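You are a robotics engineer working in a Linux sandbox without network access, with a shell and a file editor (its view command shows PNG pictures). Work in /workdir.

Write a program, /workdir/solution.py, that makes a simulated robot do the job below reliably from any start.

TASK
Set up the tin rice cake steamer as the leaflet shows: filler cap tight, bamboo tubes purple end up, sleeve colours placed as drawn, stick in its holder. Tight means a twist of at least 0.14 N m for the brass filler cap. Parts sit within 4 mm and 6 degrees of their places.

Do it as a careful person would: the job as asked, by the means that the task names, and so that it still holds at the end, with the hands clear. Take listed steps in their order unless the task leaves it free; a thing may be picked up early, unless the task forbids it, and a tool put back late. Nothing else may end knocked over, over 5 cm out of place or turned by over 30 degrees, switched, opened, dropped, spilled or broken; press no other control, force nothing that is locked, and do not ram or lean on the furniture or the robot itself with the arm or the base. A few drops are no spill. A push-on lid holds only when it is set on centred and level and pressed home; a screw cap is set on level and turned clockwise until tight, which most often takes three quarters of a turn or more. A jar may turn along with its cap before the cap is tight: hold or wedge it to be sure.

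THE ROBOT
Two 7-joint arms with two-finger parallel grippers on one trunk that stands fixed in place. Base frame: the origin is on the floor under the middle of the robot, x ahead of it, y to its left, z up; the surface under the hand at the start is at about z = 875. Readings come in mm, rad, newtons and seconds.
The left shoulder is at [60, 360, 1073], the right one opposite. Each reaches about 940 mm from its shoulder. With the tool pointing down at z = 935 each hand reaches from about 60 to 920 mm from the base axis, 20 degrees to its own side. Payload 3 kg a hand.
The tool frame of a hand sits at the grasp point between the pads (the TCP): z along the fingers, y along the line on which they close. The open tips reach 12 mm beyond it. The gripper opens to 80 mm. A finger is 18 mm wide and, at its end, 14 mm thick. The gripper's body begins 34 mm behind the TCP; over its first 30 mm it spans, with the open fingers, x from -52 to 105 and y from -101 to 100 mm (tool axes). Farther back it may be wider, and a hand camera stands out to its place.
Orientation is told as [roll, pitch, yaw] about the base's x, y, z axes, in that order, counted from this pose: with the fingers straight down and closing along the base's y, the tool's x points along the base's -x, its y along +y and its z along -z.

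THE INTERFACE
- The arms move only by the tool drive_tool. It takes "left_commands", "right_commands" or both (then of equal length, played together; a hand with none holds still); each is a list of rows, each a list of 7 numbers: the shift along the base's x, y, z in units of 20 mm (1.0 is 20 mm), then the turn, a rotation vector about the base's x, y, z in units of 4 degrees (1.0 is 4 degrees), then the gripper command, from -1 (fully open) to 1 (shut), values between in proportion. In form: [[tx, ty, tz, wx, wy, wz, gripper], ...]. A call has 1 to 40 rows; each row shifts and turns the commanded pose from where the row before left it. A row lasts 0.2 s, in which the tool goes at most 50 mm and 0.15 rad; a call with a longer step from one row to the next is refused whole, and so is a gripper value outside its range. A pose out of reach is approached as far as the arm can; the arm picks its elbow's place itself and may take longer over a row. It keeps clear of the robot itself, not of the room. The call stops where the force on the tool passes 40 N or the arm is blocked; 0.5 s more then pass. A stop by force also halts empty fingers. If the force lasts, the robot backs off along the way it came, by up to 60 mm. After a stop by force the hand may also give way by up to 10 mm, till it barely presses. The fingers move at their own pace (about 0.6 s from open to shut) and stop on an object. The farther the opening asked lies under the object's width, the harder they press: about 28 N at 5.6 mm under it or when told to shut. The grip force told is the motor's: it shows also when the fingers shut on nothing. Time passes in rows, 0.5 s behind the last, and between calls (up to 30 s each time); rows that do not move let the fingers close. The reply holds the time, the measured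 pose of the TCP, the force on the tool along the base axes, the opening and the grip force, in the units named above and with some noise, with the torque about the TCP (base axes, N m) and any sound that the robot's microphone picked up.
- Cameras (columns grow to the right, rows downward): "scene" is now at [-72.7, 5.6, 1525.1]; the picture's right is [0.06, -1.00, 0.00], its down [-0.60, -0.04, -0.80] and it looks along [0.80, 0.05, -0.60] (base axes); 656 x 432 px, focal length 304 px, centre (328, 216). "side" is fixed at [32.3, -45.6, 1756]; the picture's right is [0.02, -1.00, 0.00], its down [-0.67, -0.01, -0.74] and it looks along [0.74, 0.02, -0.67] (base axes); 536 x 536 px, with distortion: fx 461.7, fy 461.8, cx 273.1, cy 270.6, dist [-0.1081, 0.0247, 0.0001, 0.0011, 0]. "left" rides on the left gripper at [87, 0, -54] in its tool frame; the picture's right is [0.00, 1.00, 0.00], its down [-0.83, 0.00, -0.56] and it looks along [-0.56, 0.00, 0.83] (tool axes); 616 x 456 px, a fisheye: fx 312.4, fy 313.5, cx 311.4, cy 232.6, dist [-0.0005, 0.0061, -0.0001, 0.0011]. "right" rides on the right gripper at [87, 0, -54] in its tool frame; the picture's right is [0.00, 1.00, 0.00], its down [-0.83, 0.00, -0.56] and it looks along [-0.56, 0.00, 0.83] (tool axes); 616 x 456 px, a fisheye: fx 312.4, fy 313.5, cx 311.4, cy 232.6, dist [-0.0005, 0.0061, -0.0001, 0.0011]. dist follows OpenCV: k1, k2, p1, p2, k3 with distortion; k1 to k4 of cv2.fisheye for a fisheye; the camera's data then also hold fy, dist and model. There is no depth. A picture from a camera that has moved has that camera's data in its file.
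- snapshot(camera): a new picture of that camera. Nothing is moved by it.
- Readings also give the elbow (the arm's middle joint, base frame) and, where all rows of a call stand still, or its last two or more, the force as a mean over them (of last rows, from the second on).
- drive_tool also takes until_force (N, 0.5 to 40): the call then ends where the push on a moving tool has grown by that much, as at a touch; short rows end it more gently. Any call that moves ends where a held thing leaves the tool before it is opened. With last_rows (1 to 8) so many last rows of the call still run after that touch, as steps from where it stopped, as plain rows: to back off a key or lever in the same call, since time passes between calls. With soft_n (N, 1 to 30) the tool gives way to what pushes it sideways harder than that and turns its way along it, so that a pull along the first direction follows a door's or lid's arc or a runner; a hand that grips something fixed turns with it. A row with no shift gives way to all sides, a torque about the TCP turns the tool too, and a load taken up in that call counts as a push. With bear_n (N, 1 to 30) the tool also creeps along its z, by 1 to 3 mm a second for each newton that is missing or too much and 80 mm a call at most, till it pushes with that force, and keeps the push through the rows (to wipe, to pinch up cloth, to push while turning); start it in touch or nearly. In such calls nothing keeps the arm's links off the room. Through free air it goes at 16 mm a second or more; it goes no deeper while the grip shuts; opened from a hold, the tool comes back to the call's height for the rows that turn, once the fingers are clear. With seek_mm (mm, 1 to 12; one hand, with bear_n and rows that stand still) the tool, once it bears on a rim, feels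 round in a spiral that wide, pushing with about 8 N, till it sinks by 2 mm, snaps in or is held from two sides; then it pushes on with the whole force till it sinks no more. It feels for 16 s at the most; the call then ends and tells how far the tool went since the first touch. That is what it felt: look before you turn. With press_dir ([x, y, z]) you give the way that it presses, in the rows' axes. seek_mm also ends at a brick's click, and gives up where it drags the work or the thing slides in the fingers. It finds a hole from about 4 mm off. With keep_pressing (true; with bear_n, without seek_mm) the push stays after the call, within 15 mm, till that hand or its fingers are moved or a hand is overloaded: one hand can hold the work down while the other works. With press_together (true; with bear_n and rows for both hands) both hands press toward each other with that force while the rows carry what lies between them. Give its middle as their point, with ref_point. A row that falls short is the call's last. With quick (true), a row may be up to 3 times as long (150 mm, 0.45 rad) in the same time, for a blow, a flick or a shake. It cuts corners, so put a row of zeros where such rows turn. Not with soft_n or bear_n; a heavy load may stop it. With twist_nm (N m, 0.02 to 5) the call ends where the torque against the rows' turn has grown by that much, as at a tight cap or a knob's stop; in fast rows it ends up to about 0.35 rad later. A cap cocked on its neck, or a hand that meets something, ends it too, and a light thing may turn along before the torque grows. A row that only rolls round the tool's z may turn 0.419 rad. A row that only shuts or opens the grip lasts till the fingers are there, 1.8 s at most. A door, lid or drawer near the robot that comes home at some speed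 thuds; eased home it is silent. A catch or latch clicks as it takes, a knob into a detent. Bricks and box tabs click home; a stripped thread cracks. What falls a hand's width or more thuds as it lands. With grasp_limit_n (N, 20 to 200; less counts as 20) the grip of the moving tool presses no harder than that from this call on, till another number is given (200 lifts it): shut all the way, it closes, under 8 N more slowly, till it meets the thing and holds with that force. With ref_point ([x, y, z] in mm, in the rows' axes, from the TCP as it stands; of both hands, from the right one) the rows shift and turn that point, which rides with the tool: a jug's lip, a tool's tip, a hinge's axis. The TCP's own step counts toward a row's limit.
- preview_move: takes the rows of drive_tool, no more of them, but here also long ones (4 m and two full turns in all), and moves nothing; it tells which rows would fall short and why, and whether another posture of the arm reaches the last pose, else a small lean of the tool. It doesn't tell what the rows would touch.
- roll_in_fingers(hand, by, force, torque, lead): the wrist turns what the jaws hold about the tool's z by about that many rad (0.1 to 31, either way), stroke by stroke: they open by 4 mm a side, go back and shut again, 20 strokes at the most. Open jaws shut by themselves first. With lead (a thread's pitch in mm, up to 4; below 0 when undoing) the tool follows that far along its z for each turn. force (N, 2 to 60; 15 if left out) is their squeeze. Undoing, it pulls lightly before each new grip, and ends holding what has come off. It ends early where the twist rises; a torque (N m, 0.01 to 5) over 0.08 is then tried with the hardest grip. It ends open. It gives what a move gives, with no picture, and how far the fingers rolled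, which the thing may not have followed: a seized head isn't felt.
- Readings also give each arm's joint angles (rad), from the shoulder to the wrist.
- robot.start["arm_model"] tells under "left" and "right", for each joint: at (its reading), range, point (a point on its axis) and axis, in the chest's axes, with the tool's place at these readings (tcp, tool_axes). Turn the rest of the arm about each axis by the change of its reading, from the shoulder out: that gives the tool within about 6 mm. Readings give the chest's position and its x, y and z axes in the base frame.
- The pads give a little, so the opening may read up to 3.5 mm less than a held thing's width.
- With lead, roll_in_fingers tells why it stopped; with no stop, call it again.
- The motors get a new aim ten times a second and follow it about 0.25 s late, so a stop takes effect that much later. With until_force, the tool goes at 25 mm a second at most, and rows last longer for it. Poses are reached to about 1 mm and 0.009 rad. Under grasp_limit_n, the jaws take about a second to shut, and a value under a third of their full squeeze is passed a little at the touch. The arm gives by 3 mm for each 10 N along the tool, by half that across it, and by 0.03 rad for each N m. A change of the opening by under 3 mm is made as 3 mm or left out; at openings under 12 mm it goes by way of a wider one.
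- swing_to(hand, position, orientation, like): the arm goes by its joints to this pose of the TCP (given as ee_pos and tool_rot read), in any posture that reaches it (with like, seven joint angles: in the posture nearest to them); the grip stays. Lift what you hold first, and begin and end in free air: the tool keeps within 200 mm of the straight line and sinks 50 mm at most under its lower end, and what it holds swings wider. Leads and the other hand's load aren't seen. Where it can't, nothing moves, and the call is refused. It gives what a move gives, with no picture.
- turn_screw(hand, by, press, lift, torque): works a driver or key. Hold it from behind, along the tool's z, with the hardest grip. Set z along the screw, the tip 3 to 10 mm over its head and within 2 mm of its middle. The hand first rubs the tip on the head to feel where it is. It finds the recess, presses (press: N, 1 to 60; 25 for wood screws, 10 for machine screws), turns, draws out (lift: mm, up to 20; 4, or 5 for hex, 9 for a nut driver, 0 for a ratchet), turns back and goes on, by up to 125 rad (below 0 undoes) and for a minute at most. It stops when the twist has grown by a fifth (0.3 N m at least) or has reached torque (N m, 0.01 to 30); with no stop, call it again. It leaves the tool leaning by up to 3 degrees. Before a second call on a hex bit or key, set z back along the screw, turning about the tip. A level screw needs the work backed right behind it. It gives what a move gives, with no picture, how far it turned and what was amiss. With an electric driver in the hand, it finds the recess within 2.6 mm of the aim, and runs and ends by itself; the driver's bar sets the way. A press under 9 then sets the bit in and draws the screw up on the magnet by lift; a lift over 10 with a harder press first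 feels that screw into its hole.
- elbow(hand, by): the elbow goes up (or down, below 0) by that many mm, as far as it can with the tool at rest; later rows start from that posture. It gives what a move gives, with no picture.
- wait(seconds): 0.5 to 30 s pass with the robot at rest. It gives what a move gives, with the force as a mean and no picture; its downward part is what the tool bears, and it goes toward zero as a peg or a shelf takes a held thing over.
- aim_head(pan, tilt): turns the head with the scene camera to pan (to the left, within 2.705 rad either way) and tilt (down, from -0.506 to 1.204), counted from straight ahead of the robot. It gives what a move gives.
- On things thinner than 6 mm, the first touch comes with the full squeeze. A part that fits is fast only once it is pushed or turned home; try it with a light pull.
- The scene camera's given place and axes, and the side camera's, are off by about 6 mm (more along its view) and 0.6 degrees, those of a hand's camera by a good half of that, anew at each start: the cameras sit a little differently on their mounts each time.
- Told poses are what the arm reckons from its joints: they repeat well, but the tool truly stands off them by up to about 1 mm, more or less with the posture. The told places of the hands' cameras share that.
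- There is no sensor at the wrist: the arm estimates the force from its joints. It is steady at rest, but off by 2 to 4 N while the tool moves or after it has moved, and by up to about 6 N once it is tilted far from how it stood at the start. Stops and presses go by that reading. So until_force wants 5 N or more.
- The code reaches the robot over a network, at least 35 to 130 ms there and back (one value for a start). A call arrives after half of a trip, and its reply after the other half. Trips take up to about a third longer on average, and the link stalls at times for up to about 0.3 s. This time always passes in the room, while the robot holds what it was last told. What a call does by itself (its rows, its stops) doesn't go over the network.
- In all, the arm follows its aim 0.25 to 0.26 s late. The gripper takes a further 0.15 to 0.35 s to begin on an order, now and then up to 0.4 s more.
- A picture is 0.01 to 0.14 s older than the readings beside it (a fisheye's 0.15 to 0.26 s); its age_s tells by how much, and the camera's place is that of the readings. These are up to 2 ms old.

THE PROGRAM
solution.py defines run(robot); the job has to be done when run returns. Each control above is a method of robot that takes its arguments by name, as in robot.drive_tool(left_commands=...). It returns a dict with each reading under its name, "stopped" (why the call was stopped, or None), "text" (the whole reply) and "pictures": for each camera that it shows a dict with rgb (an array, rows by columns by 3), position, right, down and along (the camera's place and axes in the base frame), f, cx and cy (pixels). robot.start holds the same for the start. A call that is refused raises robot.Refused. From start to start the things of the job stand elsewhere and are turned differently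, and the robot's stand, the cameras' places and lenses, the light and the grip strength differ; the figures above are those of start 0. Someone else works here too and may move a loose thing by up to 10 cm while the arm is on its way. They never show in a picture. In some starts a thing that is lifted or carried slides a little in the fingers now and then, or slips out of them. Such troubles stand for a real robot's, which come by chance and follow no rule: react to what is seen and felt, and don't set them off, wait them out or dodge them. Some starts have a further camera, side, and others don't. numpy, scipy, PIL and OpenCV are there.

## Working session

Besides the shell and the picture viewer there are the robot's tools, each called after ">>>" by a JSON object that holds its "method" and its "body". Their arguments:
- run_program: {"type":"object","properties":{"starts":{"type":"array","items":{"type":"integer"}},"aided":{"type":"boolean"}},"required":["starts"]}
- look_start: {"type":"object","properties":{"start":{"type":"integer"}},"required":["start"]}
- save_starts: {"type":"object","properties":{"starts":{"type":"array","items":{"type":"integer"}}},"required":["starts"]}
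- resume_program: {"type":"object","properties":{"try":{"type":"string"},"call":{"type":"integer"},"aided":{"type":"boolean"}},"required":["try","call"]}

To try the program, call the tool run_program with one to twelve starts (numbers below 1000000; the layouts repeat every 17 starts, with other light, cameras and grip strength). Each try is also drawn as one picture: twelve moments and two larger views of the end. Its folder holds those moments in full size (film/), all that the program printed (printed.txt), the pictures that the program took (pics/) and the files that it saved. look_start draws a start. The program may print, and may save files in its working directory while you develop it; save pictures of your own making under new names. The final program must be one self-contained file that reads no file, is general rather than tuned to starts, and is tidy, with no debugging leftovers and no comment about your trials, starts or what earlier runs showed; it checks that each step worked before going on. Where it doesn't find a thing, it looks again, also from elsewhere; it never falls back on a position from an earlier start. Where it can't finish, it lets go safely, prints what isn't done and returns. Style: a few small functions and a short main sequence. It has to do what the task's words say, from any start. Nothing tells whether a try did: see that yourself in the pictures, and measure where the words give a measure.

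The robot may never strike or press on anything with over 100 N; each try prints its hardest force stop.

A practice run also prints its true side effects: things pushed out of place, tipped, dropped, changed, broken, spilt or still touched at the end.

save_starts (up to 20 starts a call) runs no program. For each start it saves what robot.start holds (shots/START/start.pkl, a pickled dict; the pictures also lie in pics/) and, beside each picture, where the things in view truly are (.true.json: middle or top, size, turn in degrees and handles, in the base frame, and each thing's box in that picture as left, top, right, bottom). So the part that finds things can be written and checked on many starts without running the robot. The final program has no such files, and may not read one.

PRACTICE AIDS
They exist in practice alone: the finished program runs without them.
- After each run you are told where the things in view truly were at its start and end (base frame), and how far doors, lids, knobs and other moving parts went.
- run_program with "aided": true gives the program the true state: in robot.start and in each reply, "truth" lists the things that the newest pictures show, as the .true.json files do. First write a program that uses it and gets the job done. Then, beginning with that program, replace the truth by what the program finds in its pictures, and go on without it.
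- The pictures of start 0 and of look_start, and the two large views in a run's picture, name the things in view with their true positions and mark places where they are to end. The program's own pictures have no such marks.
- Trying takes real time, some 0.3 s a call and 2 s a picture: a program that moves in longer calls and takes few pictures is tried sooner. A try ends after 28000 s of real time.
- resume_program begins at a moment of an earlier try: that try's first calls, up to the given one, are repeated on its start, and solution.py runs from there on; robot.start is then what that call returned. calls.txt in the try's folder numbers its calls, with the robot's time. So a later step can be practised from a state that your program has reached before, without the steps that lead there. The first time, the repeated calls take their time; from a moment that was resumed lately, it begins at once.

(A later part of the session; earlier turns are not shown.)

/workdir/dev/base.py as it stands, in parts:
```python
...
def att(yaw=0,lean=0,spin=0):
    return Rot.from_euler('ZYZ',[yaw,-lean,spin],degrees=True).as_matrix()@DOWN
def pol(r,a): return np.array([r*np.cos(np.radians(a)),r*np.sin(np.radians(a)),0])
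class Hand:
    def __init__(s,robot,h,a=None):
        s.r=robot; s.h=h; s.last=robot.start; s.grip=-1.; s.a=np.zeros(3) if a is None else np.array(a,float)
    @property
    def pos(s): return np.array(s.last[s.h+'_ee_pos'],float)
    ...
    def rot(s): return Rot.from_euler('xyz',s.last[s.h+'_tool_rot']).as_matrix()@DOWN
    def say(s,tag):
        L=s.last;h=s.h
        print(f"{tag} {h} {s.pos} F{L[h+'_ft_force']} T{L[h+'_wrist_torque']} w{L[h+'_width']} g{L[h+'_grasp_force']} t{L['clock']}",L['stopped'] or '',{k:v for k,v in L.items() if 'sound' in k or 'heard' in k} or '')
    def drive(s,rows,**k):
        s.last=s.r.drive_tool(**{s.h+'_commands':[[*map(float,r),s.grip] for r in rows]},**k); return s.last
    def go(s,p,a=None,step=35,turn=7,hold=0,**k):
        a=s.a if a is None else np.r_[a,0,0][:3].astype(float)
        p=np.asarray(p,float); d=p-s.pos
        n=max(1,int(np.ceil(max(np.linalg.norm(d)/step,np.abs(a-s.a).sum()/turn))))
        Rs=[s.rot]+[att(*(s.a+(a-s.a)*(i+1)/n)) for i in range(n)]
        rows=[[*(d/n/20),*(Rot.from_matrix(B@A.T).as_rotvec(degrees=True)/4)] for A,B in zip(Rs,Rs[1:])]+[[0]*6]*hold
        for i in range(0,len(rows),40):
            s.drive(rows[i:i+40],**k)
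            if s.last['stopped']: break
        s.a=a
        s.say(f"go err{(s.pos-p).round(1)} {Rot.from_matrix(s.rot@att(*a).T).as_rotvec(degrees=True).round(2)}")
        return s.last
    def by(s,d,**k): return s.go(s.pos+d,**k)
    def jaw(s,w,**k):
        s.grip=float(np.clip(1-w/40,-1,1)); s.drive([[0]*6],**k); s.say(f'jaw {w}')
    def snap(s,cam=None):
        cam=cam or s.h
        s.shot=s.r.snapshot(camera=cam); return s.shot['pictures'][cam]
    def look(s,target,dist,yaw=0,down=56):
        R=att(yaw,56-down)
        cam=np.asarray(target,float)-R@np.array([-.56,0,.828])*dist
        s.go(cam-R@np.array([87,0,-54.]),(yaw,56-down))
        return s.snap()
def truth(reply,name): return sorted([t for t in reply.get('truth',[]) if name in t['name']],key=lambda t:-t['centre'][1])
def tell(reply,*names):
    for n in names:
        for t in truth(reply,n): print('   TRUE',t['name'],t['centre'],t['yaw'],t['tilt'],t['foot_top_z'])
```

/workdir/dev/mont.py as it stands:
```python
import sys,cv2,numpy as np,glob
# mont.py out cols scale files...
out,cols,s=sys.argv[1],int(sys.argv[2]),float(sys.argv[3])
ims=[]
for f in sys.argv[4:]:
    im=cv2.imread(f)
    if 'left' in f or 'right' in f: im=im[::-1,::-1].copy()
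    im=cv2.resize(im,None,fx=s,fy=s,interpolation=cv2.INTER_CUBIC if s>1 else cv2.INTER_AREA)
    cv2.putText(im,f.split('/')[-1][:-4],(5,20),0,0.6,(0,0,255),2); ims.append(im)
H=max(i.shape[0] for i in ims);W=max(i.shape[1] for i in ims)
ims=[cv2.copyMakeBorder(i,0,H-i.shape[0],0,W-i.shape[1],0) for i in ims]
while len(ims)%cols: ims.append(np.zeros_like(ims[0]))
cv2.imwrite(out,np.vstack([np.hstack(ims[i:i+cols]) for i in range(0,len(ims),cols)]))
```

>>> {"method": "run_program", "body": {"starts": [5], "aided": true}}

```text
start 5: the program ran to its end; ended at 53 s after 50 calls; force stops 1, the hardest at 40 N; side effects: none; picture: runs/005_start5/film.png
truly, at the start (base frame, mm): tin steamer boiler middle [696.0, 241.0, 935.0], turned -87.0 degrees; tin nozzle lid middle [698.0, -4.0, 898.0], turned -59.0 degrees; bamboo tube middle [741.0, -159.0, 956.0], turned -94.0 degrees; cloth grip sleeve middle [635.0, -187.0, 916.0], turned -94.0 degrees; bamboo tube middle [737.0, -215.0, 956.0], turned -94.0 degrees; cloth grip sleeve middle [630.0, -251.0, 916.0], turned -94.0 degrees; bamboo tube middle [732.0, -271.0, 956.0], turned -94.0 degrees; cloth grip sleeve middle [640.0, -123.0, 916.0], turned -94.0 degrees; push stick middle [727.0, -317.0, 969.0], turned -94.0 degrees; brass filler cap middle [629.0, -305.0, 897.0], turned -94.0 degrees; steamer parts tray middle [689.0, -122.0, 892.0], turned -94.0 degrees; ice block middle [861.0, 188.0, 896.0], turned 180.0 degrees; ice block middle [885.0, 140.0, 896.0], turned 180.0 degrees; ice tub middle [885.0, 165.0, 890.0], turned 180.0 degrees; melamine bowl middle [885.0, 325.0, 903.0], turned 180.0 degrees; ice block middle [909.0, 188.0, 896.0], turned 180.0 degrees
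truly, at the end (base frame, mm): tin steamer boiler middle [695.0, 241.0, 935.0], turned -86.0 degrees; tin nozzle lid middle [694.0, 242.0, 990.0], turned -88.0 degrees; bamboo tube middle [741.0, -159.0, 956.0], turned -94.0 degrees; cloth grip sleeve middle [635.0, -187.0, 916.0], turned -94.0 degrees; bamboo tube middle [737.0, -215.0, 956.0], turned -94.0 degrees; cloth grip sleeve middle [630.0, -251.0, 916.0], turned -94.0 degrees; bamboo tube middle [732.0, -271.0, 956.0], turned -94.0 degrees; cloth grip sleeve middle [640.0, -123.0, 916.0], turned -94.0 degrees; push stick middle [729.0, -316.0, 968.0], turned -94.0 degrees; brass filler cap middle [629.0, -305.0, 897.0], turned -94.0 degrees; melamine bowl middle [885.0, 325.0, 903.0], turned 180.0 degrees; ice block middle [861.0, 188.0, 896.0], turned 180.0 degrees; ice block middle [909.0, 188.0, 896.0], turned 180.0 degrees; ice tub middle [885.0, 165.0, 890.0], turned 180.0 degrees; ice block middle [885.0, 140.0, 896.0], turned 180.0 degrees; steamer parts tray middle [689.0, -122.0, 892.0], turned -94.0 degrees
4. ] F[-1.8, -0.3, 1.5] T[0.0, 0.1, -0.16] w80.0 g0.1 t44.9  
   TRUE tin nozzle lid [675.0, 132.0, 1100.0] -88.0 2 [1079.0, 1122.0]
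   TRUE tin steamer boiler [695.0, 241.0, 935.0] -86.0 0 [875.0, 995.0]
go err[ 0.2 -0.7  0. ] [-0.11  0.02 -0.02] left [ 714.9  286.7 1040. ] F[3.4, 0.1, -1.1] T[0.02, 0.28, -0.15] w38.2 g40.2 t46.5  
go err[ 0.4  0.7 -0.2] [ 0.08  0.19 -0.  ] left [ 715.1  288.1 1024.8] F[1.8, 0.0, -0.3] T[0.07, 0.18, -0.08] w38.2 g40.1 t47.3  
go err[-0.   0.6 -0.3] [0.29 0.1  0.15] left [ 714.7  288.  1024.7] F[2.9, 0.7, -1.0] T[0.15, 0.2, 0.03] w38.2 g40.2 t48.1  
   TRUE tin nozzle lid [694.0, 242.0, 1004.0] -88.0 2 [983.0, 1025.0]
   TRUE tin steamer boiler [695.0, 241.0, 935.0] -86.0 0 [875.0, 995.0]
go err[ 0.9  0.1 28.9] [-0.24  0.01 -0.16] left [ 715.6  287.5 1013.9] F[3.9, -1.1, -1.0] T[0.19, 0.22, -0.02] w38.2 g40.0 t50.1 stopped in row 5 (left hand): the force on the tool changed by as much as was asked; the commanded pose now lies on the row's line, as far along as the tool got 
clock: 50.1
left_ee_pos: [715.6, 287.5, 1013.9]
left_tool_rot: [-0.004, -0.176, -0.386]
left_ft_force: [3.9, -1.1, -1.0]
left_wrist_torque: [0.19, 0.22, -0.02]
left_width: 38.2
left_grasp_force: 40.0
left_joint angles: [0.129, 0.305, -0.03, 1.859, 0.086, 0.812, -0.34]
left_elbow: [232.9, 339.8, 1349.9]
right_ee_pos: [549.3, 65.6, 1063.9]
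right_tool_rot: [-0.007, -0.834, 0.876]
right_ft_force: [-1.3, -0.1, 1.5]
right_wrist_torque: [-0.09, 0.14, -0.16]
right_width: 80.0
right_grasp_force: 0.0
right_joint angles: [0.501, 0.145, 0.342, 2.178, 1.079, -0.014, -1.138]
right_elbow: [153.9, -276.9, 1375.0]
left joints allow a turn about the tool's z of: [3.491, -2.443]
chest position: [0.2, 0.1, 1073.1]
chest axes: [[1.0, 0.0, -0.0001], [0.0, 1.0, 0.0], [0.0001, 0.0, 1.0]]
stops so far: 1, the hardest at 40 N
stopped in row 5 (left hand): the force on the tool changed by as much as was asked; the commanded pose now lies on the row's line, as far along as the tool got
   TRUE tin nozzle lid [695.0, 242.0, 993.0] -88.0 2 [972.0, 1015.0]
   TRUE tin steamer boiler [695.0, 241.0, 935.0] -86.0 0 [875.0, 995.0]
jaw 60 left [ 714.5  286.8 1014. ] F[3.6, -1.0, 0.6] T[0.07, 0.42, -0.06] w60.5 g0.0 t51.6  
go err[ 0.   0.6 -1. ] [-0.22  0.06 -0.16] left [ 714.5  287.4 1093. ] F[1.7, 2.2, 0.9] T[-0.21, 0.15, -0.16] w60.5 g0.1 t52.9  
   TRUE tin nozzle lid [694.0, 242.0, 990.0] -88.0 0 [973.0, 1007.0]
   TRUE tin steamer boiler [695.0, 241.0, 935.0] -86.0 0 [875.0, 995.0]
```

```bash
cd /workdir; head -34 runs/005_start5/printed.txt | cut -c1-260;  P=runs/005_start5/pics; ls $P | grep png | tr '\n' ' '
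```

```text
go err[ 0.4  0.7 -0.8] [ 0.17 -0.11 -0.11] right [ 500.4 -379.3 1199.2] F[0.9, 1.1, 0.6] T[-0.2, 0.11, -0.02] w80.0 g0.0 t1.4  
go err[0.  0.  1.1] [ 0.    0.   -0.11] left [ 696.   241.  1091.1] F[2.7, -1.1, -0.3] T[0.06, 0.33, -0.06] w80.0 g0.0 t2.9  
zero left [ 696.1  241.2 1090.1] F[2.7, -0.5, -1.0] T[0.07, 0.22, -0.06] w80.0 g0.1 t3.7  
zero left [ 696.1  241.1 1090.1] F[2.8, -0.4, -0.9] T[0.06, 0.23, -0.06] w80.0 g0.0 t4.5  
go err[0.1 0.1 0.1] [ 0.    0.   -0.11] left [ 696.1  241.1 1090.1] F[2.8, -0.4, -0.9] T[0.07, 0.23, -0.06] w80.0 g0.0 t5.4  
go err[0.1 0.1 0.1] [0.  0.  0.4] left [ 696.1  241.1 1090.1] F[2.6, -0.3, -1.0] T[0.04, 0.25, -0.04] w80.0 g0.1 t6.2  
go err[0.1 0.1 0.1] [ 0.    0.   -0.11] left [ 696.1  241.1 1090.1] F[2.5, -0.3, -1.3] T[0.05, 0.23, -0.05] w80.0 g0.0 t7.0  
go err[ 0.1 -0.1  0.1] [ 0.1  -0.06  0.1 ] left [ 696.1  240.9 1090.1] F[1.1, 0.2, 1.2] T[-0.05, 0.2, 0.0] w80.0 g0.1 t9.8  
go err[ 0.  -0.3  0.3] [ 0.1   0.06 -0.22] left [ 696.   240.7 1090.3] F[1.7, 0.7, -0.8] T[0.04, 0.09, -0.01] w80.0 g0.0 t14.4  
go err[-0.1  0.1 -0.2] [ 0.25 -0.14  0.02] left [ 695.9  241.1 1089.8] F[2.0, 0.8, -0.1] T[-0.1, 0.16, -0.01] w80.0 g0.0 t17.2  
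go err[0.3 0.7 0.6] [-0.14 -0.21  0.18] left [ 688.3    6.7 1040.6] F[1.4, -0.5, -0.2] T[0.02, 0.2, -0.16] w80.0 g0.0 t19.8  
go err[-0.2 -1.3  0.2] [-0.11 -0.17 -0.  ] left [ 687.8    4.7 1010.2] F[2.9, 0.9, -0.7] T[-0.09, 0.19, 0.04] w80.0 g0.1 t22.4  
go err[-0.1 -0.3  0.2] [-0.4   0.1   0.22] left [ 687.9    5.7 1010.2] F[1.4, 1.9, 0.6] T[-0.19, 0.07, -0.08] w80.0 g0.0 t25.0  
jaw 60 left [ 688.     5.8 1010. ] F[1.0, 2.1, 0.9] T[-0.2, 0.08, -0.11] w60.1 g0.0 t26.2  
go err[-0.3 -0.5  0.3] [ 0.29 -0.05  0.24] left [692.5  45.2 960.3] F[0.7, -0.7, 0.9] T[0.1, 0.0, 0.04] w60.1 g0.1 t28.8  
go err[ 0.2  1.  -0.4] [-0.08 -0.32  0.4 ] left [693.   46.7 959.6] F[1.7, -0.2, 0.6] T[-0.08, 0.11, 0.02] w60.1 g0.0 t29.6  
go err[ 0.9 -1.  12.5] [ 2.58 -0.34  0.13] left [693.7  44.7 920.5] F[1.0, 1.7, 22.4] T[1.69, 0.54, 0.29] w60.1 g0.0 t31.6  
go err[ 1.6 -2.6 10.5] [ 3.72 -0.4   0.17] left [694.4  43.1 918.5] F[-0.9, -3.0, 4.4] T[0.5, -0.02, 0.11] w60.1 g0.1 t32.7 stopped in row 1 (left hand): the force on the tool passed its limit at 40 N (the readings are from after the stop); the commanded pose 
jaw 0 left [694.3  42.1 920.7] F[1.5, 0.5, 2.7] T[0.06, 0.04, -0.24] w38.2 g40.1 t34.6  
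   TRUE tin nozzle lid [698.0, -7.0, 898.0] -60.0 0 [881.0, 915.0]
go err[ 0.1  0.6 -2. ] [ 0.15  0.22 -0.07] left [694.4  42.7 948.7] F[2.4, 1.4, -2.4] T[-0.17, 0.24, -0.08] w38.2 g39.6 t36.0  
   TRUE tin nozzle lid [698.0, -7.0, 928.0] -60.0 2 [907.0, 950.0]
wait left [694.4  42.9 949.6] F[3.4, 1.0, -2.4] T[-0.04, 0.33, -0.17] w38.2 g39.4 t37.7  
go err[-0.6 -0.3 -0.9] [-0.11 -0.04 -0.  ] left [ 692.2   45.4 1059.1] F[2.2, -1.1, -2.5] T[0.12, 0.2, 0.0] w38.2 g39.6 t39.6  
   TRUE tin nozzle lid [696.0, -5.0, 1040.0] -60.0 2 [1018.0, 1062.0]
go err[0.2 0.  1.6] [ 0.03 -0.23 -0.1 ] left [ 694.9  177.4 1121.6] F[1.3, 1.3, -1.0] T[-0.15, 0.05, -0.21] w38.2 g40.0 t41.3  
   TRUE tin nozzle lid [675.0, 132.0, 1101.0] -88.0 2 [1079.0, 1122.0]
go err[ 0.2 -0.3 -0. ] [-0.36 -0.1  -0.03] right [ 549.4   65.8 1064. ] F[-1.8, -0.3, 1.5] T[0.0, 0.1, -0.16] w80.0 g0.1 t44.9  
   TRUE tin nozzle lid [675.0, 132.0, 1100.0] -88.0 2 [1079.0, 1122.0]
   TRUE tin steamer boiler [695.0, 241.0, 935.0] -86.0 0 [875.0, 995.0]
go err[ 0.2 -0.7  0. ] [-0.11  0.02 -0.02] left [ 714.9  286.7 1040. ] F[3.4, 0.1, -1.1] T[0.02, 0.28, -0.15] w38.2 g40.2 t46.5  
go err[ 0.4  0.7 -0.2] [ 0.08  0.19 -0.  ] left [ 715.1  288.1 1024.8] F[1.8, 0.0, -0.3] T[0.07, 0.18, -0.08] w38.2 g40.1 t47.3  
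go err[-0.   0.6 -0.3] [0.29 0.1  0.15] left [ 714.7  288.  1024.7] F[2.9, 0.7, -1.0] T[0.15, 0.2, 0.03] w38.2 g40.2 t48.1  
   TRUE tin nozzle lid [694.0, 242.0, 1004.0] -88.0 2 [983.0, 1025.0]
000_left.png 000_right.png 000_scene.png 000_side.png 009_left.png 011_left.png 014_left.png 016_left.png 019_left.png 021_left.png 024_left.png 028_left.png 032_left.png 034_left.png 036_left.png 040_left.png 042_left.png 045_right.png 049_left.png 050_right.png 053_left.png 054_right.png 057_left.png 058_right.png 
```

```bash
cd /workdir
P=runs/005_start5/pics; python3 dev/mont.py tmp/a.png 3 1.0 $P/040_left.png $P/042_left.png $P/045_right.png $P/049_left.png $P/050_right.png $P/058_right.png
```

```text
(no output)
```

View /workdir/tmp/a.png

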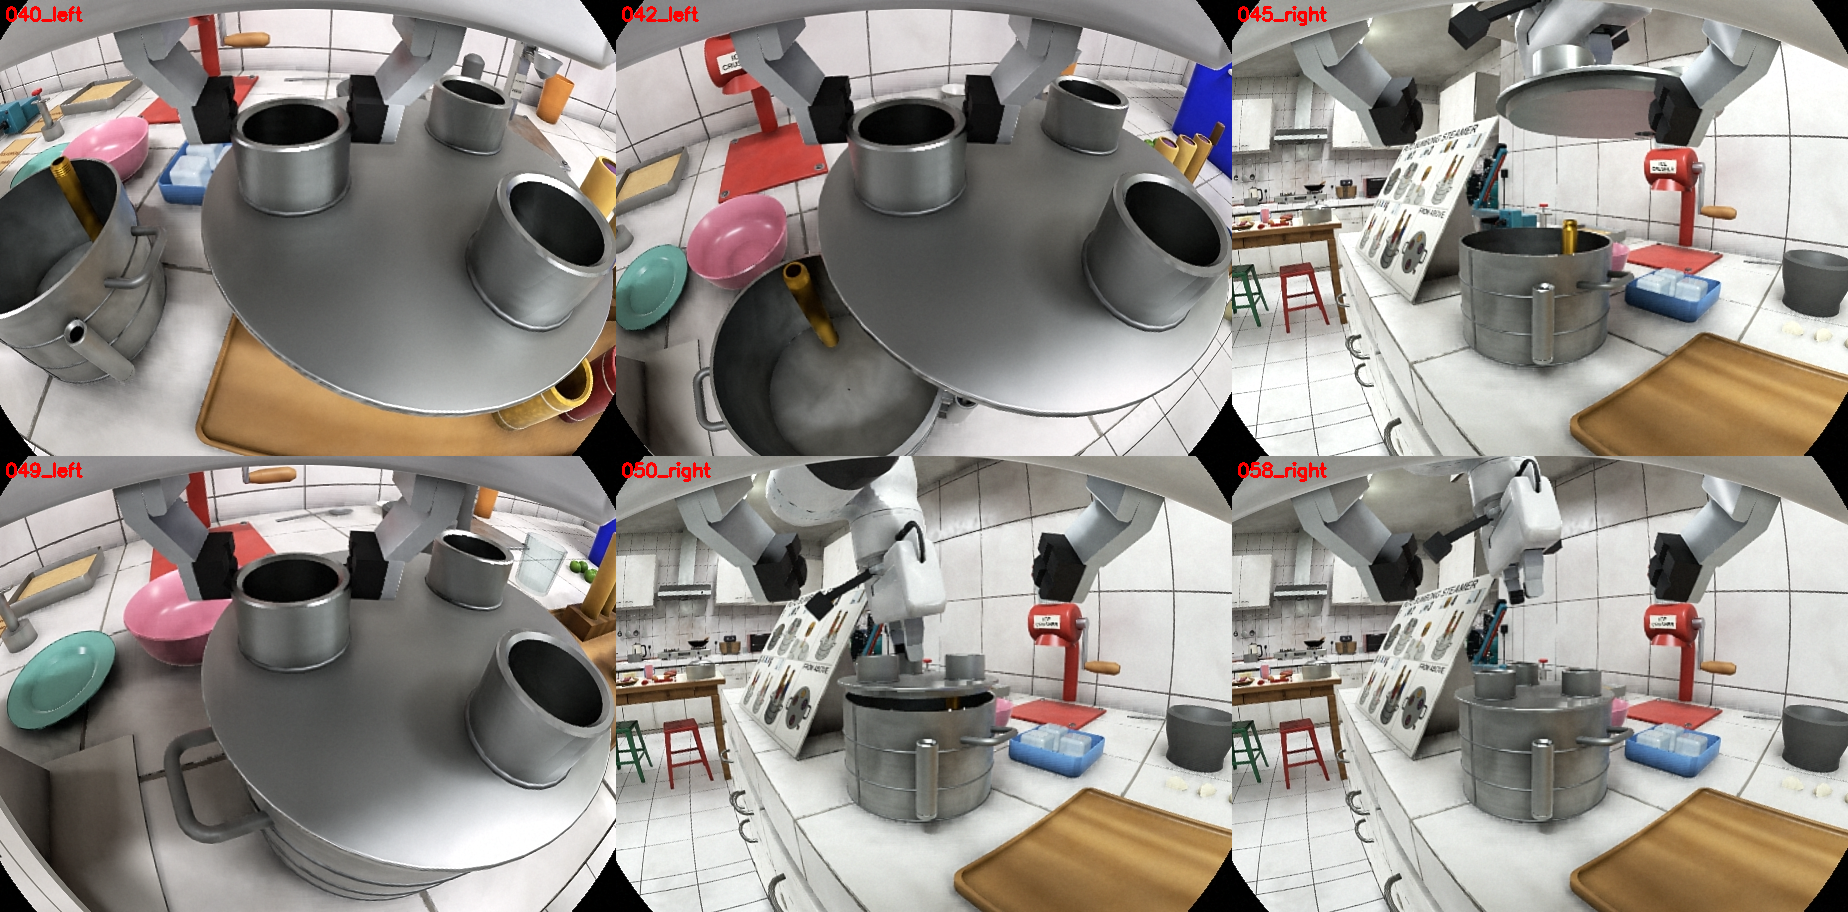

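```bash
cd /workdir; python3 - <<'EOF'
s=open('dev/base.py').read()
old=s[s.index("    def go(s,p"):s.index("    def by(s")]
new='''    def sync(s):
        off=False
        if np.linalg.norm(s.pos-s.p)>0.6: s.p=s.pos; off=True
        if Rot.from_matrix(s.rot@s.R.T).magnitude()>0.01: s.R=s.rot; off=True
        return off
    def go(s,p,a=None,step=35,turn=7,hold=1,fine=False,**k):
        a=s.a if a is None else np.r_[a,0,0][:3].astype(float)
        p=np.asarray(p,float); d=p-s.p
        n=max(1,int(np.ceil(max(np.linalg.norm(d)/step,np.abs(a-s.a).sum()/turn))))
        Rs=[s.R]+[att(*(s.a+(a-s.a)*(i+1)/n)) for i in range(n)]
        rows=[[*(d/n/20),*(Rot.from_matrix(B@A.T).as_rotvec(degrees=True)/4)] for A,B in zip(Rs,Rs[1:])]+[[0]*6]*hold
        for i in range(0,len(rows),40):
            s.drive(rows[i:i+40],**k)
            if s.last['stopped']: break
        s.a=a; s.p=p; s.R=att(*a)
        s.say(f"go err{(s.pos-p).round(1)} {Rot.from_matrix(s.rot@att(*a).T).as_rotvec(degrees=True).round(2)}")
        if s.sync() and fine: s.go(p)
        return s.last
'''
s=s.replace(old,new).replace("np.array(a,float)\n","np.array(a,float); s.p=s.pos; s.R=s.rot\n",1).replace("return s.go(s.pos+d","return s.go(s.p+d").replace("L['stopped'] or ''","(L['stopped'] or '')[:70]")
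open('dev/base.py','w').write(s)
EOF
cat > dev/e4.py <<'EOF'
Z=np.array([0,0,1.])
def flat(t): return np.array(t['centre'])*[1,1,0]
def extra(r): print('   TEXT',[l for l in r['text'].split('\n') if not l.startswith(('left_','right_','chest','clock','head'))])
def run(robot):
    L=Hand(robot,'left'); R=Hand(robot,'right')
    b=truth(robot.start,'boiler')[0]; l=truth(robot.start,'lid')[0]
    B=flat(b); C=flat(l); by=b['yaw']+90; ly=l['yaw']+90
    R.go([500,-380,1200],(0,0))
    mid=(pol(50,65)+pol(50,180))/2; mr=np.linalg.norm(mid)
    S=C+pol(mr,ly+122.5)
    L.jaw(70)
    L.go(S+Z*1100,(ly-57.5,10)); L.go(S+Z*945,fine=True); L.snap()
    L.go(S+Z*913,step=5,until_force=8); L.snap()
    L.jaw(0); L.snap(); tell(L.shot,'lid')
    L.go(S+Z*1060,step=20); L.snap(); tell(L.shot,'lid')
    T=B+pol(mr,by+122.5)
    L.go(T+Z*1060,(by-57.5,10)); L.go(T+Z*1030,fine=True); L.snap(); tell(L.shot,'lid','boiler')
    L.go(T+Z*995,step=3,until_force=7); L.snap(); tell(L.shot,'lid','boiler')
    L.jaw(70); L.by([0,0,80]); L.snap(); tell(L.shot,'lid','boiler')
    L.go(B+[-60,0,1150],(0,0)); L.snap()
    relay=C+[-35,25,0]
    cap=flat(truth(robot.start,'cap')[0])
    R.jaw(50); R.go(cap+Z*1100,(80,0)); R.go(cap+Z*950,fine=True); R.snap(); R.go(cap+Z*912,step=5,until_force=8); R.jaw(0); R.snap(); tell(R.shot,'cap')
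    R.go(cap+Z*1100); R.go(relay+Z*1100,(30,0)); R.go(relay+Z*925); R.go(relay+Z*905,step=3,until_force=6); R.jaw(50); R.by(Z*180); R.go([500,-380,1200],(0,0))
    L.jaw(50); L.go(relay+Z*1100,(-40,0)); L.go(relay+Z*980,fine=True); L.snap(); tell(L.shot,'cap'); cap=flat(truth(L.shot,'cap')[0])
    L.go(cap+Z*935,fine=True); L.go(cap+Z*911,step=5,until_force=8); L.jaw(0); L.go(cap+Z*1060); L.snap(); tell(L.shot,'cap')
    P=B+pol(55,by)
    L.go(P+Z*1060,(by,0)); L.go(P+Z*1035,fine=True); L.snap(); tell(L.shot,'cap','boiler')
    R.look(B+[0,0,990],330,50,8)
    L.go(P+Z*1005,step=2,until_force=6); L.snap(); R.snap(); tell(L.shot,'cap','boiler','lid')
EOF
cat dev/base.py dev/e4.py > solution.py
```

```text
(no output)
```

>>> {"method": "run_program", "body": {"starts": [5], "aided": true}}

```text
start 5: the program ran to its end; ended at 78 s after 55 calls; force stops 2, the hardest at 51 N; side effects: bumbong pot is still touched; picture: runs/006_start5/film.png
truly, at the start (base frame, mm): tin steamer boiler middle [696.0, 241.0, 935.0], turned -87.0 degrees; tin nozzle lid middle [698.0, -4.0, 898.0], turned -59.0 degrees; bamboo tube middle [741.0, -159.0, 956.0], turned -94.0 degrees; cloth grip sleeve middle [635.0, -187.0, 916.0], turned -94.0 degrees; bamboo tube middle [737.0, -215.0, 956.0], turned -94.0 degrees; cloth grip sleeve middle [630.0, -251.0, 916.0], turned -94.0 degrees; bamboo tube middle [732.0, -271.0, 956.0], turned -94.0 degrees; cloth grip sleeve middle [640.0, -123.0, 916.0], turned -94.0 degrees; push stick middle [727.0, -317.0, 969.0], turned -94.0 degrees; brass filler cap middle [629.0, -305.0, 897.0], turned -94.0 degrees; steamer parts tray middle [689.0, -122.0, 892.0], turned -94.0 degrees; ice block middle [861.0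, 188.0, 896.0], turned 180.0 degrees; ice block middle [885.0, 140.0, 896.0], turned 180.0 degrees; ice tub middle [885.0, 165.0, 890.0], turned 180.0 degrees; melamine bowl middle [885.0, 325.0, 903.0], turned 180.0 degrees; ice block middle [909.0, 188.0, 896.0], turned 180.0 degrees
truly, at the end (base frame, mm): tin steamer boiler middle [697.0, 241.0, 935.0], turned -88.0 degrees; tin nozzle lid middle [698.0, 241.0, 990.0], turned -86.0 degrees; bamboo tube middle [741.0, -159.0, 956.0], turned -94.0 degrees; cloth grip sleeve middle [672.0, -231.0, 901.0], turned -140.0 degrees; bamboo tube middle [737.0, -215.0, 956.0], turned -94.0 degrees; cloth grip sleeve middle [632.0, -251.0, 916.0], turned -97.0 degrees; bamboo tube middle [732.0, -271.0, 956.0], turned -94.0 degrees; cloth grip sleeve middle [630.0, -177.0, 901.0], turned 155.0 degrees; push stick middle [731.0, -315.0, 969.0], turned -95.0 degrees; brass filler cap middle [629.0, -305.0, 897.0], turned -94.0 degrees; ice block middle [861.0, 188.0, 896.0], turned 180.0 degrees; melamine bowl middle [885.0, 325.0, 903.0], turned 180.0 degrees; ice tub middle [885.0, 165.0, 890.0], turned 180.0 degrees; ice block middle [909.0, 188.0, 896.0], turned 180.0 degrees; ice block middle [885.0, 140.0, 896.0], turned 180.0 degrees; saucer middle [885.0, 485.0, 884.0], turned 180.0 degrees
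truly, parts that move: bowl cabinet right drawer slides from 0 (shut) to 328 (open) mm: 0 at the start, 0 to 0 on the way, 0 at the end
] F[-0.4, 0.1, 1.1] T[-0.05, -0.07, 0.08] w0.0 g27.9 t43.1  
go err[-0.2 -0.5 -0.1] [-0.16  0.04 -0.09] right [662.8  20.5 904.9] F[0.5, 2.0, 1.7] T[-0.24, 0.15, 0.17] w0.0 g27.1 t45.3  
jaw 50 right [662.8  20.5 905. ] F[0.4, 1.9, 1.7] T[-0.25, 0.15, 0.17] w49.9 g0.0 t46.7  
go err[-0.5 -0.3  0.2] [-0.06  0.1  -0.21] right [ 662.5   20.7 1085.2] F[0.9, 1.2, 0.2] T[-0.31, 0.0, -0.05] w49.9 g0.1 t48.7  
go err[ 0.1  0.4 -0.8] [ 0.11 -0.   -0.29] right [ 500.1 -379.6 1199.2] F[0.6, 0.6, 0.6] T[-0.19, 0.11, 0.01] w49.9 g0.0 t52.3  
jaw 50 left [ 635.8  240.9 1150.1] F[1.9, -0.6, 0.7] T[0.02, 0.2, -0.05] w49.9 g0.1 t53.6  
go err[ 0.1 -0.4 -0.6] [ 0.22 -0.18  0.06] left [ 663.1   20.6 1099.4] F[2.3, 1.4, 2.8] T[-0.19, 0.31, -0.05] w49.9 g0.1 t55.8  
go err[ 0.2  0.4 -0.1] [ 0.22 -0.18  0.06] left [663.2  21.4 979.9] F[2.2, 1.5, 2.1] T[-0.27, 0.26, 0.0] w49.9 g0.0 t57.4  
   TRUE brass filler cap [629.0, -305.0, 897.0] -94.0 0 [881.0, 913.0]
go err[ 10.2 108.9  14.7] [ 0.18 -0.23  0.18] left [ 639.2 -196.1  949.7] F[1.7, 2.0, 2.0] T[-0.24, 0.39, 0.12] w49.9 g0.1 t59.8  
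go err[ 10.1 109.1  14.9] [ 0.18 -0.23  0.18] left [ 639.1 -195.9  949.9] F[1.9, 2.2, 2.4] T[-0.27, 0.38, 0.13] w49.9 g0.0 t60.6  
go err[  8.1 106.3  37.8] [ 0.09 -0.52  0.18] left [ 637.1 -198.7  948.8] F[1.9, 2.7, 1.1] T[-0.38, 0.12, -0.03] w49.9 g0.0 t61.8  
jaw 0 left [ 637.1 -198.8  948.5] F[1.9, 2.9, 1.3] T[-0.37, 0.2, -0.07] w0.0 g29.1 t63.4  
go err[   7.4  105.2 -110.3] [ 0.04 -0.4   0.18] left [ 636.4 -199.8  949.7] F[2.3, 2.5, 1.8] T[-0.26, 0.17, -0.06] w0.0 g29.4 t64.3  
   TRUE brass filler cap [629.0, -305.0, 897.0] -94.0 0 [881.0, 913.0]
go err[0.1 0.3 0.5] [ 0.19 -0.39 -0.08] left [ 751.   244.2 1060.5] F[0.7, 1.4, 1.3] T[-0.11, 0.04, 0.0] w0.0 g28.4 t68.3  
go err[0.4 0.2 0.4] [ 0.19 -0.39 -0.19] left [ 751.3  244.1 1035.4] F[2.9, 0.3, 0.1] T[-0.15, 0.31, 0.0] w0.0 g28.8 t69.4  
   TRUE brass filler cap [629.0, -305.0, 897.0] -94.0 0 [881.0, 913.0]
   TRUE tin steamer boiler [697.0, 241.0, 935.0] -88.0 0 [875.0, 995.0]
go err[ 0.3 -0.5 -0.4] [-0.07  0.26 -0.33] right [ 549.5   65.6 1063.6] F[-0.6, -1.3, 2.5] T[0.08, 0.1, -0.19] w49.9 g0.1 t73.2  
go err[0.6 0.8 1.9] [ 0.19 -0.39 -0.19] left [ 751.5  244.7 1006.9] F[0.3, -0.7, 3.0] T[0.05, 0.13, 0.05] w0.0 g29.5 t77.2  
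   TRUE brass filler cap [629.0, -305.0, 897.0] -94.0 0 [881.0, 913.0]
   TRUE tin steamer boiler [697.0, 241.0, 935.0] -88.0 0 [875.0, 994.0]
   TRUE tin nozzle lid [698.0, 241.0, 990.0] -86.0 0 [973.0, 1007.0]
```

```bash
cd /workdir; D=$(ls -d runs/* | tail -1); cut -c1-200 $D/printed.txt; tail -5 $D/calls.txt; ls $D/pics | grep png | tr '\n' ' '
```

```text
go err[0.3 0.1 0.2] [ 0.11 -0.   -0.11] right [ 500.3 -379.9 1200.2] F[0.1, 0.0, -0.4] T[-0.03, 0.21, -0.02] w80.0 g0.0 t1.6  
jaw 70 left [ 609.1  209.9 1176. ] F[2.4, 0.3, -0.4] T[-0.16, 0.33, -0.05] w69.8 g0.0 t2.7  
go err[ 0.5 -0.2 -0.3] [-0.09 -0.18 -0.03] left [ 674.5    7.8 1099.7] F[-0.2, 2.4, 0.6] T[-0.35, 0.0, -0.1] w69.8 g0.1 t4.9  
go err[-0.7  0.1  0.1] [-0.01 -0.02  0.09] left [673.3   8.1 945.1] F[-0.5, 1.3, 0.1] T[-0.11, -0.01, 0.02] w69.8 g0.0 t6.8  
go err[ 0.3  0.7 -0.1] [-0.01 -0.02  0.09] left [674.3   8.7 944.9] F[-0.2, 1.2, 0.1] T[-0.13, -0.04, -0.02] w69.8 g0.0 t7.8  
go err[0.2 0.1 0.1] [-0.01 -0.02  0.09] left [674.2   8.1 913.1] F[1.1, -0.7, 2.3] T[0.03, 0.16, 0.0] w69.8 g0.1 t10.3  
jaw 0 left [674.1   7.6 913.3] F[0.0, 0.1, 3.0] T[0.19, 0.22, 0.02] w58.9 g39.0 t12.2  
   TRUE tin nozzle lid [700.0, -4.0, 898.0] -59.0 0 [881.0, 915.0]
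go err[-0.3 -0.3  0. ] [0.24 0.23 0.22] left [ 673.7    7.7 1060. ] F[3.9, 1.0, -1.0] T[-0.12, 0.46, -0.12] w58.9 g39.0 t14.8  
   TRUE tin nozzle lid [699.0, -4.0, 1045.0] -59.0 0 [1028.0, 1062.0]
go err[ 0.4  0.3 -0.3] [ 0.01  0.14 -0.12] left [ 680.8  263.2 1059.7] F[2.6, 1.5, 0.3] T[-0.06, 0.27, -0.12] w58.1 g37.0 t17.6  
go err[0.  0.3 0. ] [0.04 0.1  0.  ] left [ 680.4  263.2 1030. ] F[2.8, 1.5, -0.9] T[-0.03, 0.21, -0.13] w58.1 g36.7 t18.7  
   TRUE tin nozzle lid [697.0, 240.0, 1017.0] -87.0 4 [992.0, 1041.0]
   TRUE tin steamer boiler [696.0, 241.0, 935.0] -87.0 0 [875.0, 995.0]
go err[ 0.4  0.2 26. ] [ 0.   -0.34  0.18] left [ 680.8  263.1 1021. ] F[1.1, 1.7, -0.7] T[-0.12, 0.18, 0.0] w58.1 g35.7 t20.7 stopped in row 6 (left hand): the force on the tool changed by as much 
   TRUE tin nozzle lid [698.0, 240.0, 1008.0] -87.0 6 [980.0, 1037.0]
   TRUE tin steamer boiler [697.0, 241.0, 935.0] -88.0 0 [875.0, 995.0]
jaw 70 left [ 680.8  263.  1021.3] F[1.6, 1.7, 1.0] T[-0.24, 0.3, -0.02] w70.2 g0.0 t21.8  
go err[-0.3 -0.4  0.3] [-0.07 -0.05  0.18] left [ 680.5  262.7 1101.3] F[-0.5, -1.4, 0.6] T[0.06, -0.08, 0.01] w70.2 g0.0 t23.2  
   TRUE tin nozzle lid [698.0, 241.0, 990.0] -86.0 0 [973.0, 1007.0]
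   TRUE tin steamer boiler [697.0, 241.0, 935.0] -88.0 0 [875.0, 995.0]
go err[-0.3 -0.3  0.6] [ 0.17 -0.11  0.11] left [ 635.7  240.7 1150.6] F[2.1, 2.2, 0.2] T[-0.22, 0.15, 0.04] w70.2 g0.0 t26.2  
jaw 50 right [ 500.3 -379.6 1200.1] F[0.3, -0.5, -0.2] T[0.08, 0.12, 0.03] w49.9 g0.1 t27.6  
go err[ 1.  -0.1  0. ] [-0.14 -0.15 -0.01] right [ 630.  -305.1 1100. ] F[-0.2, 0.3, 0.6] T[-0.29, -0.09, 0.1] w49.9 g0.0 t30.9  
go err[10.4  0.9 59.1] [-0.54 -7.7   0.05] right [ 639.4 -304.1 1009.1] F[2.0, -0.7, 2.9] T[-0.01, 0.01, 0.09] w49.9 g0.2 t32.5 stopped in row 6 (right hand): the force on the tool passed its limit  
go err[14.8  1.3 61.6] [-0.22 -6.59  0.16] right [ 643.8 -303.7 1011.6] F[-0.5, -0.1, 3.2] T[-0.12, -0.32, -0.01] w49.9 g0.0 t33.6 stopped in row 3 (right hand): the force on the tool passed its limit
go err[ 16.6   1.2 103. ] [-0.32 -4.83  0.19] right [ 645.6 -303.8 1015. ] F[-0.1, -0.1, 4.0] T[0.07, -0.14, 0.13] w49.9 g0.1 t34.8 stopped in row 2 (right hand): the force on the tool changed by as m
jaw 0 right [ 645.4 -303.6 1015.3] F[-0.6, -0.1, 4.2] T[-0.04, -0.28, 0.04] w0.0 g27.7 t36.5  
   TRUE brass filler cap [629.0, -305.0, 897.0] -94.0 0 [881.0, 913.0]
go err[-0.8  0.1 -1.1] [0.2  0.78 0.1 ] right [ 628.2 -304.9 1098.9] F[0.2, 1.1, -0.2] T[-0.17, 0.09, -0.1] w0.0 g27.2 t38.1  
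go err[0.3 0.6 0.2] [-0.16  0.04 -0.21] right [ 663.3   21.6 1100.2] F[0.5, -0.5, -0.7] T[0.04, 0.08, 0.07] w0.0 g27.0 t41.0  
go err[ 0.6 -0.3  0.4] [-0.16  0.04 -0.09] right [663.6  20.7 925.4] F[-0.4, 0.1, 1.1] T[-0.05, -0.07, 0.08] w0.0 g27.9 t43.1  
go err[-0.2 -0.5 -0.1] [-0.16  0.04 -0.09] right [662.8  20.5 904.9] F[0.5, 2.0, 1.7] T[-0.24, 0.15, 0.17] w0.0 g27.1 t45.3  
jaw 50 right [662.8  20.5 905. ] F[0.4, 1.9, 1.7] T[-0.25, 0.15, 0.17] w49.9 g0.0 t46.7  
go err[-0.5 -0.3  0.2] [-0.06  0.1  -0.21] right [ 662.5   20.7 1085.2] F[0.9, 1.2, 0.2] T[-0.31, 0.0, -0.05] w49.9 g0.1 t48.7  
go err[ 0.1  0.4 -0.8] [ 0.11 -0.   -0.29] right [ 500.1 -379.6 1199.2] F[0.6, 0.6, 0.6] T[-0.19, 0.11, 0.01] w49.9 g0.0 t52.3  
jaw 50 left [ 635.8  240.9 1150.1] F[1.9, -0.6, 0.7] T[0.02, 0.2, -0.05] w49.9 g0.1 t53.6  
go err[ 0.1 -0.4 -0.6] [ 0.22 -0.18  0.06] left [ 663.1   20.6 1099.4] F[2.3, 1.4, 2.8] T[-0.19, 0.31, -0.05] w49.9 g0.1 t55.8  
go err[ 0.2  0.4 -0.1] [ 0.22 -0.18  0.06] left [663.2  21.4 979.9] F[2.2, 1.5, 2.1] T[-0.27, 0.26, 0.0] w49.9 g0.0 t57.4  
   TRUE brass filler cap [629.0, -305.0, 897.0] -94.0 0 [881.0, 913.0]
go err[ 10.2 108.9  14.7] [ 0.18 -0.23  0.18] left [ 639.2 -196.1  949.7] F[1.7, 2.0, 2.0] T[-0.24, 0.39, 0.12] w49.9 g0.1 t59.8  
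go err[ 10.1 109.1  14.9] [ 0.18 -0.23  0.18] left [ 639.1 -195.9  949.9] F[1.9, 2.2, 2.4] T[-0.27, 0.38, 0.13] w49.9 g0.0 t60.6  
go err[  8.1 106.3  37.8] [ 0.09 -0.52  0.18] left [ 637.1 -198.7  948.8] F[1.9, 2.7, 1.1] T[-0.38, 0.12, -0.03] w49.9 g0.0 t61.8  
jaw 0 left [ 637.1 -198.8  948.5] F[1.9, 2.9, 1.3] T[-0.37, 0.2, -0.07] w0.0 g29.1 t63.4  
go err[   7.4  105.2 -110.3] [ 0.04 -0.4   0.18] left [ 636.4 -199.8  949.7] F[2.3, 2.5, 1.8] T[-0.26, 0.17, -0.06] w0.0 g29.4 t64.3  
   TRUE brass filler cap [629.0, -305.0, 897.0] -94.0 0 [881.0, 913.0]
go err[0.1 0.3 0.5] [ 0.19 -0.39 -0.08] left [ 751.   244.2 1060.5] F[0.7, 1.4, 1.3] T[-0.11, 0.04, 0.0] w0.0 g28.4 t68.3  
go err[0.4 0.2 0.4] [ 0.19 -0.39 -0.19] left [ 751.3  244.1 1035.4] F[2.9, 0.3, 0.1] T[-0.15, 0.31, 0.0] w0.0 g28.8 t69.4  
   TRUE brass filler cap [629.0, -305.0, 897.0] -94.0 0 [881.0, 913.0]
   TRUE tin steamer boiler [697.0, 241.0, 935.0] -88.0 0 [875.0, 995.0]
go err[ 0.3 -0.5 -0.4] [-0.07  0.26 -0.33] right [ 549.5   65.6 1063.6] F[-0.6, -1.3, 2.5] T[0.08, 0.1, -0.19] w49.9 g0.1 t73.2  
go err[0.6 0.8 1.9] [ 0.19 -0.39 -0.19] left [ 751.5  244.7 1006.9] F[0.3, -0.7, 3.0] T[0.05, 0.13, 0.05] w0.0 g29.5 t77.2  
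   TRUE brass filler cap [629.0, -305.0, 897.0] -94.0 0 [881.0, 913.0]
   TRUE tin steamer boiler [697.0, 241.0, 935.0] -88.0 0 [875.0, 994.0]
   TRUE tin nozzle lid [698.0, 241.0, 990.0] -86.0 0 [973.0, 1007.0]
51 73.2 s drive_tool
52 73.3 s snapshot
53 77.2 s drive_tool
54 77.3 s snapshot
55 77.5 s snapshot
000_left.png 000_right.png 000_scene.png 000_side.png 007_left.png 009_left.png 012_left.png 014_left.png 018_left.png 020_left.png 024_left.png 026_left.png 032_right.png 036_right.png 050_left.png 057_left.png 061_left.png 063_right.png 066_left.png 067_right.png 
```

```bash
cd /workdir
cat > dev/clear.py <<'EOF'
Z=np.array([0,0,1.])
def flat(t): return np.array(t['centre'])*[1,1,0]
def extra(r): print('   TEXT',[l for l in r['text'].split('\n') if not l.startswith(('left_','right_','chest','clock','head'))])
def box(x,y,z,step=9):
    g=[np.linspace(a,b,int((b-a)/step)+2) for a,b in (x,y,z)]
    return np.stack(np.meshgrid(*g),-1).reshape(-1,3)
BODY=np.vstack([box((-32,32),(-102,102),(-100,-34),14),box((32,105),(-16,16),(-75,-34),14),box((-55,55),(-55,55),(-260,-100),28)])
def hand_points(w):
    f=np.vstack([box((-9,9),(w/2,w/2+14),(-8,12)),box((-10,10),(w/2+8,w/2+26),(-34,-18))])
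    return np.vstack([BODY,f,f*[1,-1,1]])
def clearance(p,a,w,obs):
    P=p+hand_points(w)@att(*a).T; O=np.array(obs,float)
    side=np.linalg.norm(P[:,None,:2]-O[:,:2],axis=2)-O[:,2]; up=P[:,None,2]-O[:,3]
    return min(np.maximum(side,up).min(),P[:,2].min()-881)
def stretch(h,p,a):
    z=att(*a)[:,2]; v=p-207*z-[60,360 if h=='left' else -360,1073]
    return np.hypot(v@z,np.linalg.norm(np.cross(v,z))-88)
def choose(h,p,w,obs,leans,high=0,want=12):
    home=np.degrees(np.arctan2(p[1]-(360 if h=='left' else -360),p[0]-60))
    def score(a): return min(clearance(p,a,w,obs),want)+min(0,700-max(stretch(h,p,a),stretch(h,p+Z*high,a)))-0.02*abs(a[0]-home)-0.05*abs(a[1]-leans[0])
    a=max([(y,l) for y in range(-110,101,10) for l in leans],key=score)
    print('choose',h,p,a,clearance(p,a,w,obs).round(1),stretch(h,p,a).round(),stretch(h,p+Z*high,a).round())
    return a
EOF
cat > dev/e4.py <<'EOF'
def run(robot):
    L=Hand(robot,'left'); R=Hand(robot,'right'); s=robot.start
    b=truth(s,'boiler')[0]; l=truth(s,'lid')[0]
    B=flat(b); C=flat(l); by=b['yaw']+90; ly=l['yaw']+90
    sl=[flat(t) for t in truth(s,'sleeve')]; tu=[flat(t) for t in truth(s,'tube')]; st=flat(truth(s,'stick')[0]); cap=flat(truth(s,'cap')[0])
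    obs=[[*B[:2],83,1007]]+[[*(B+pol(90,by+k))[:2],30,968] for k in (90,-90)]+[[*(B+pol(96,by-130))[:2],9,958]]+[[*p[:2],20.5,951] for p in sl]+[[*p[:2],15,1031] for p in tu]+[[*st[:2],11,1056]]
    R.go([500,-380,1200],(0,0))
    S=C+pol(32.5,ly+180)
    L.jaw(16)
    L.go(S+Z*1100,(ly-90,10)); L.go(S+Z*945,fine=True); L.snap()
    L.go(S+Z*910,step=5,until_force=8)
    L.jaw(0); L.snap(); tell(L.shot,'lid')
    L.go(S+Z*1050,step=20); L.snap(); tell(L.shot,'lid')
    T=B+pol(32.5,by+180)
    L.go(T+Z*1050,(by-90,10)); L.go(T+Z*1030,fine=True); L.snap(); tell(L.shot,'lid','boiler')
    L.go(T+Z*995,step=3,until_force=9); L.snap(); tell(L.shot,'lid','boiler')
    L.jaw(16); L.by([0,0,80]); L.snap(); tell(L.shot,'lid','boiler')
    L.jaw(80); L.go(B+[-60,0,1150],(0,0)); L.snap()
    relay=C+[-33,22,0]
    a=choose('right',cap+Z*908,46,obs,(20,0,10,30,40,50))
    R.jaw(46); R.go(cap+Z*1100,a); R.go(cap+Z*980,fine=True); R.snap(); R.go(cap+Z*908,step=5,until_force=8); R.jaw(0); R.snap(); tell(R.shot,'cap')
    a=choose('right',relay+Z*908,46,obs,(a[1],))
    R.go(cap+Z*1100); R.go(relay+Z*1100,a); R.go(relay+Z*925); R.go(relay+Z*902,step=3,until_force=6); R.jaw(46); R.by(Z*180); R.go([500,-380,1200],(0,0))
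    a=choose('left',relay+Z*911,46,obs,(0,))
    L.jaw(46); L.go(relay+Z*1100,a); L.go(relay+Z*980,fine=True); L.snap(); tell(L.shot,'cap'); cap=flat(truth(L.shot,'cap')[0])
    L.go(cap+Z*935,fine=True); L.go(cap+Z*911,step=5,until_force=8); L.jaw(0); L.go(cap+Z*1060); L.snap(); tell(L.shot,'cap')
    P=B+pol(55,by)
    L.go(P+Z*1060,(by,0)); L.go(P+Z*1035,fine=True); L.snap(); tell(L.shot,'cap','boiler')
    R.look(B+[0,0,990],330,50,8)
    L.go(P+Z*1005,step=2,until_force=6); L.snap(); R.snap(); tell(L.shot,'cap','boiler','lid')
EOF
cat dev/base.py dev/clear.py dev/e4.py > solution.py
```

```text
(no output)
```

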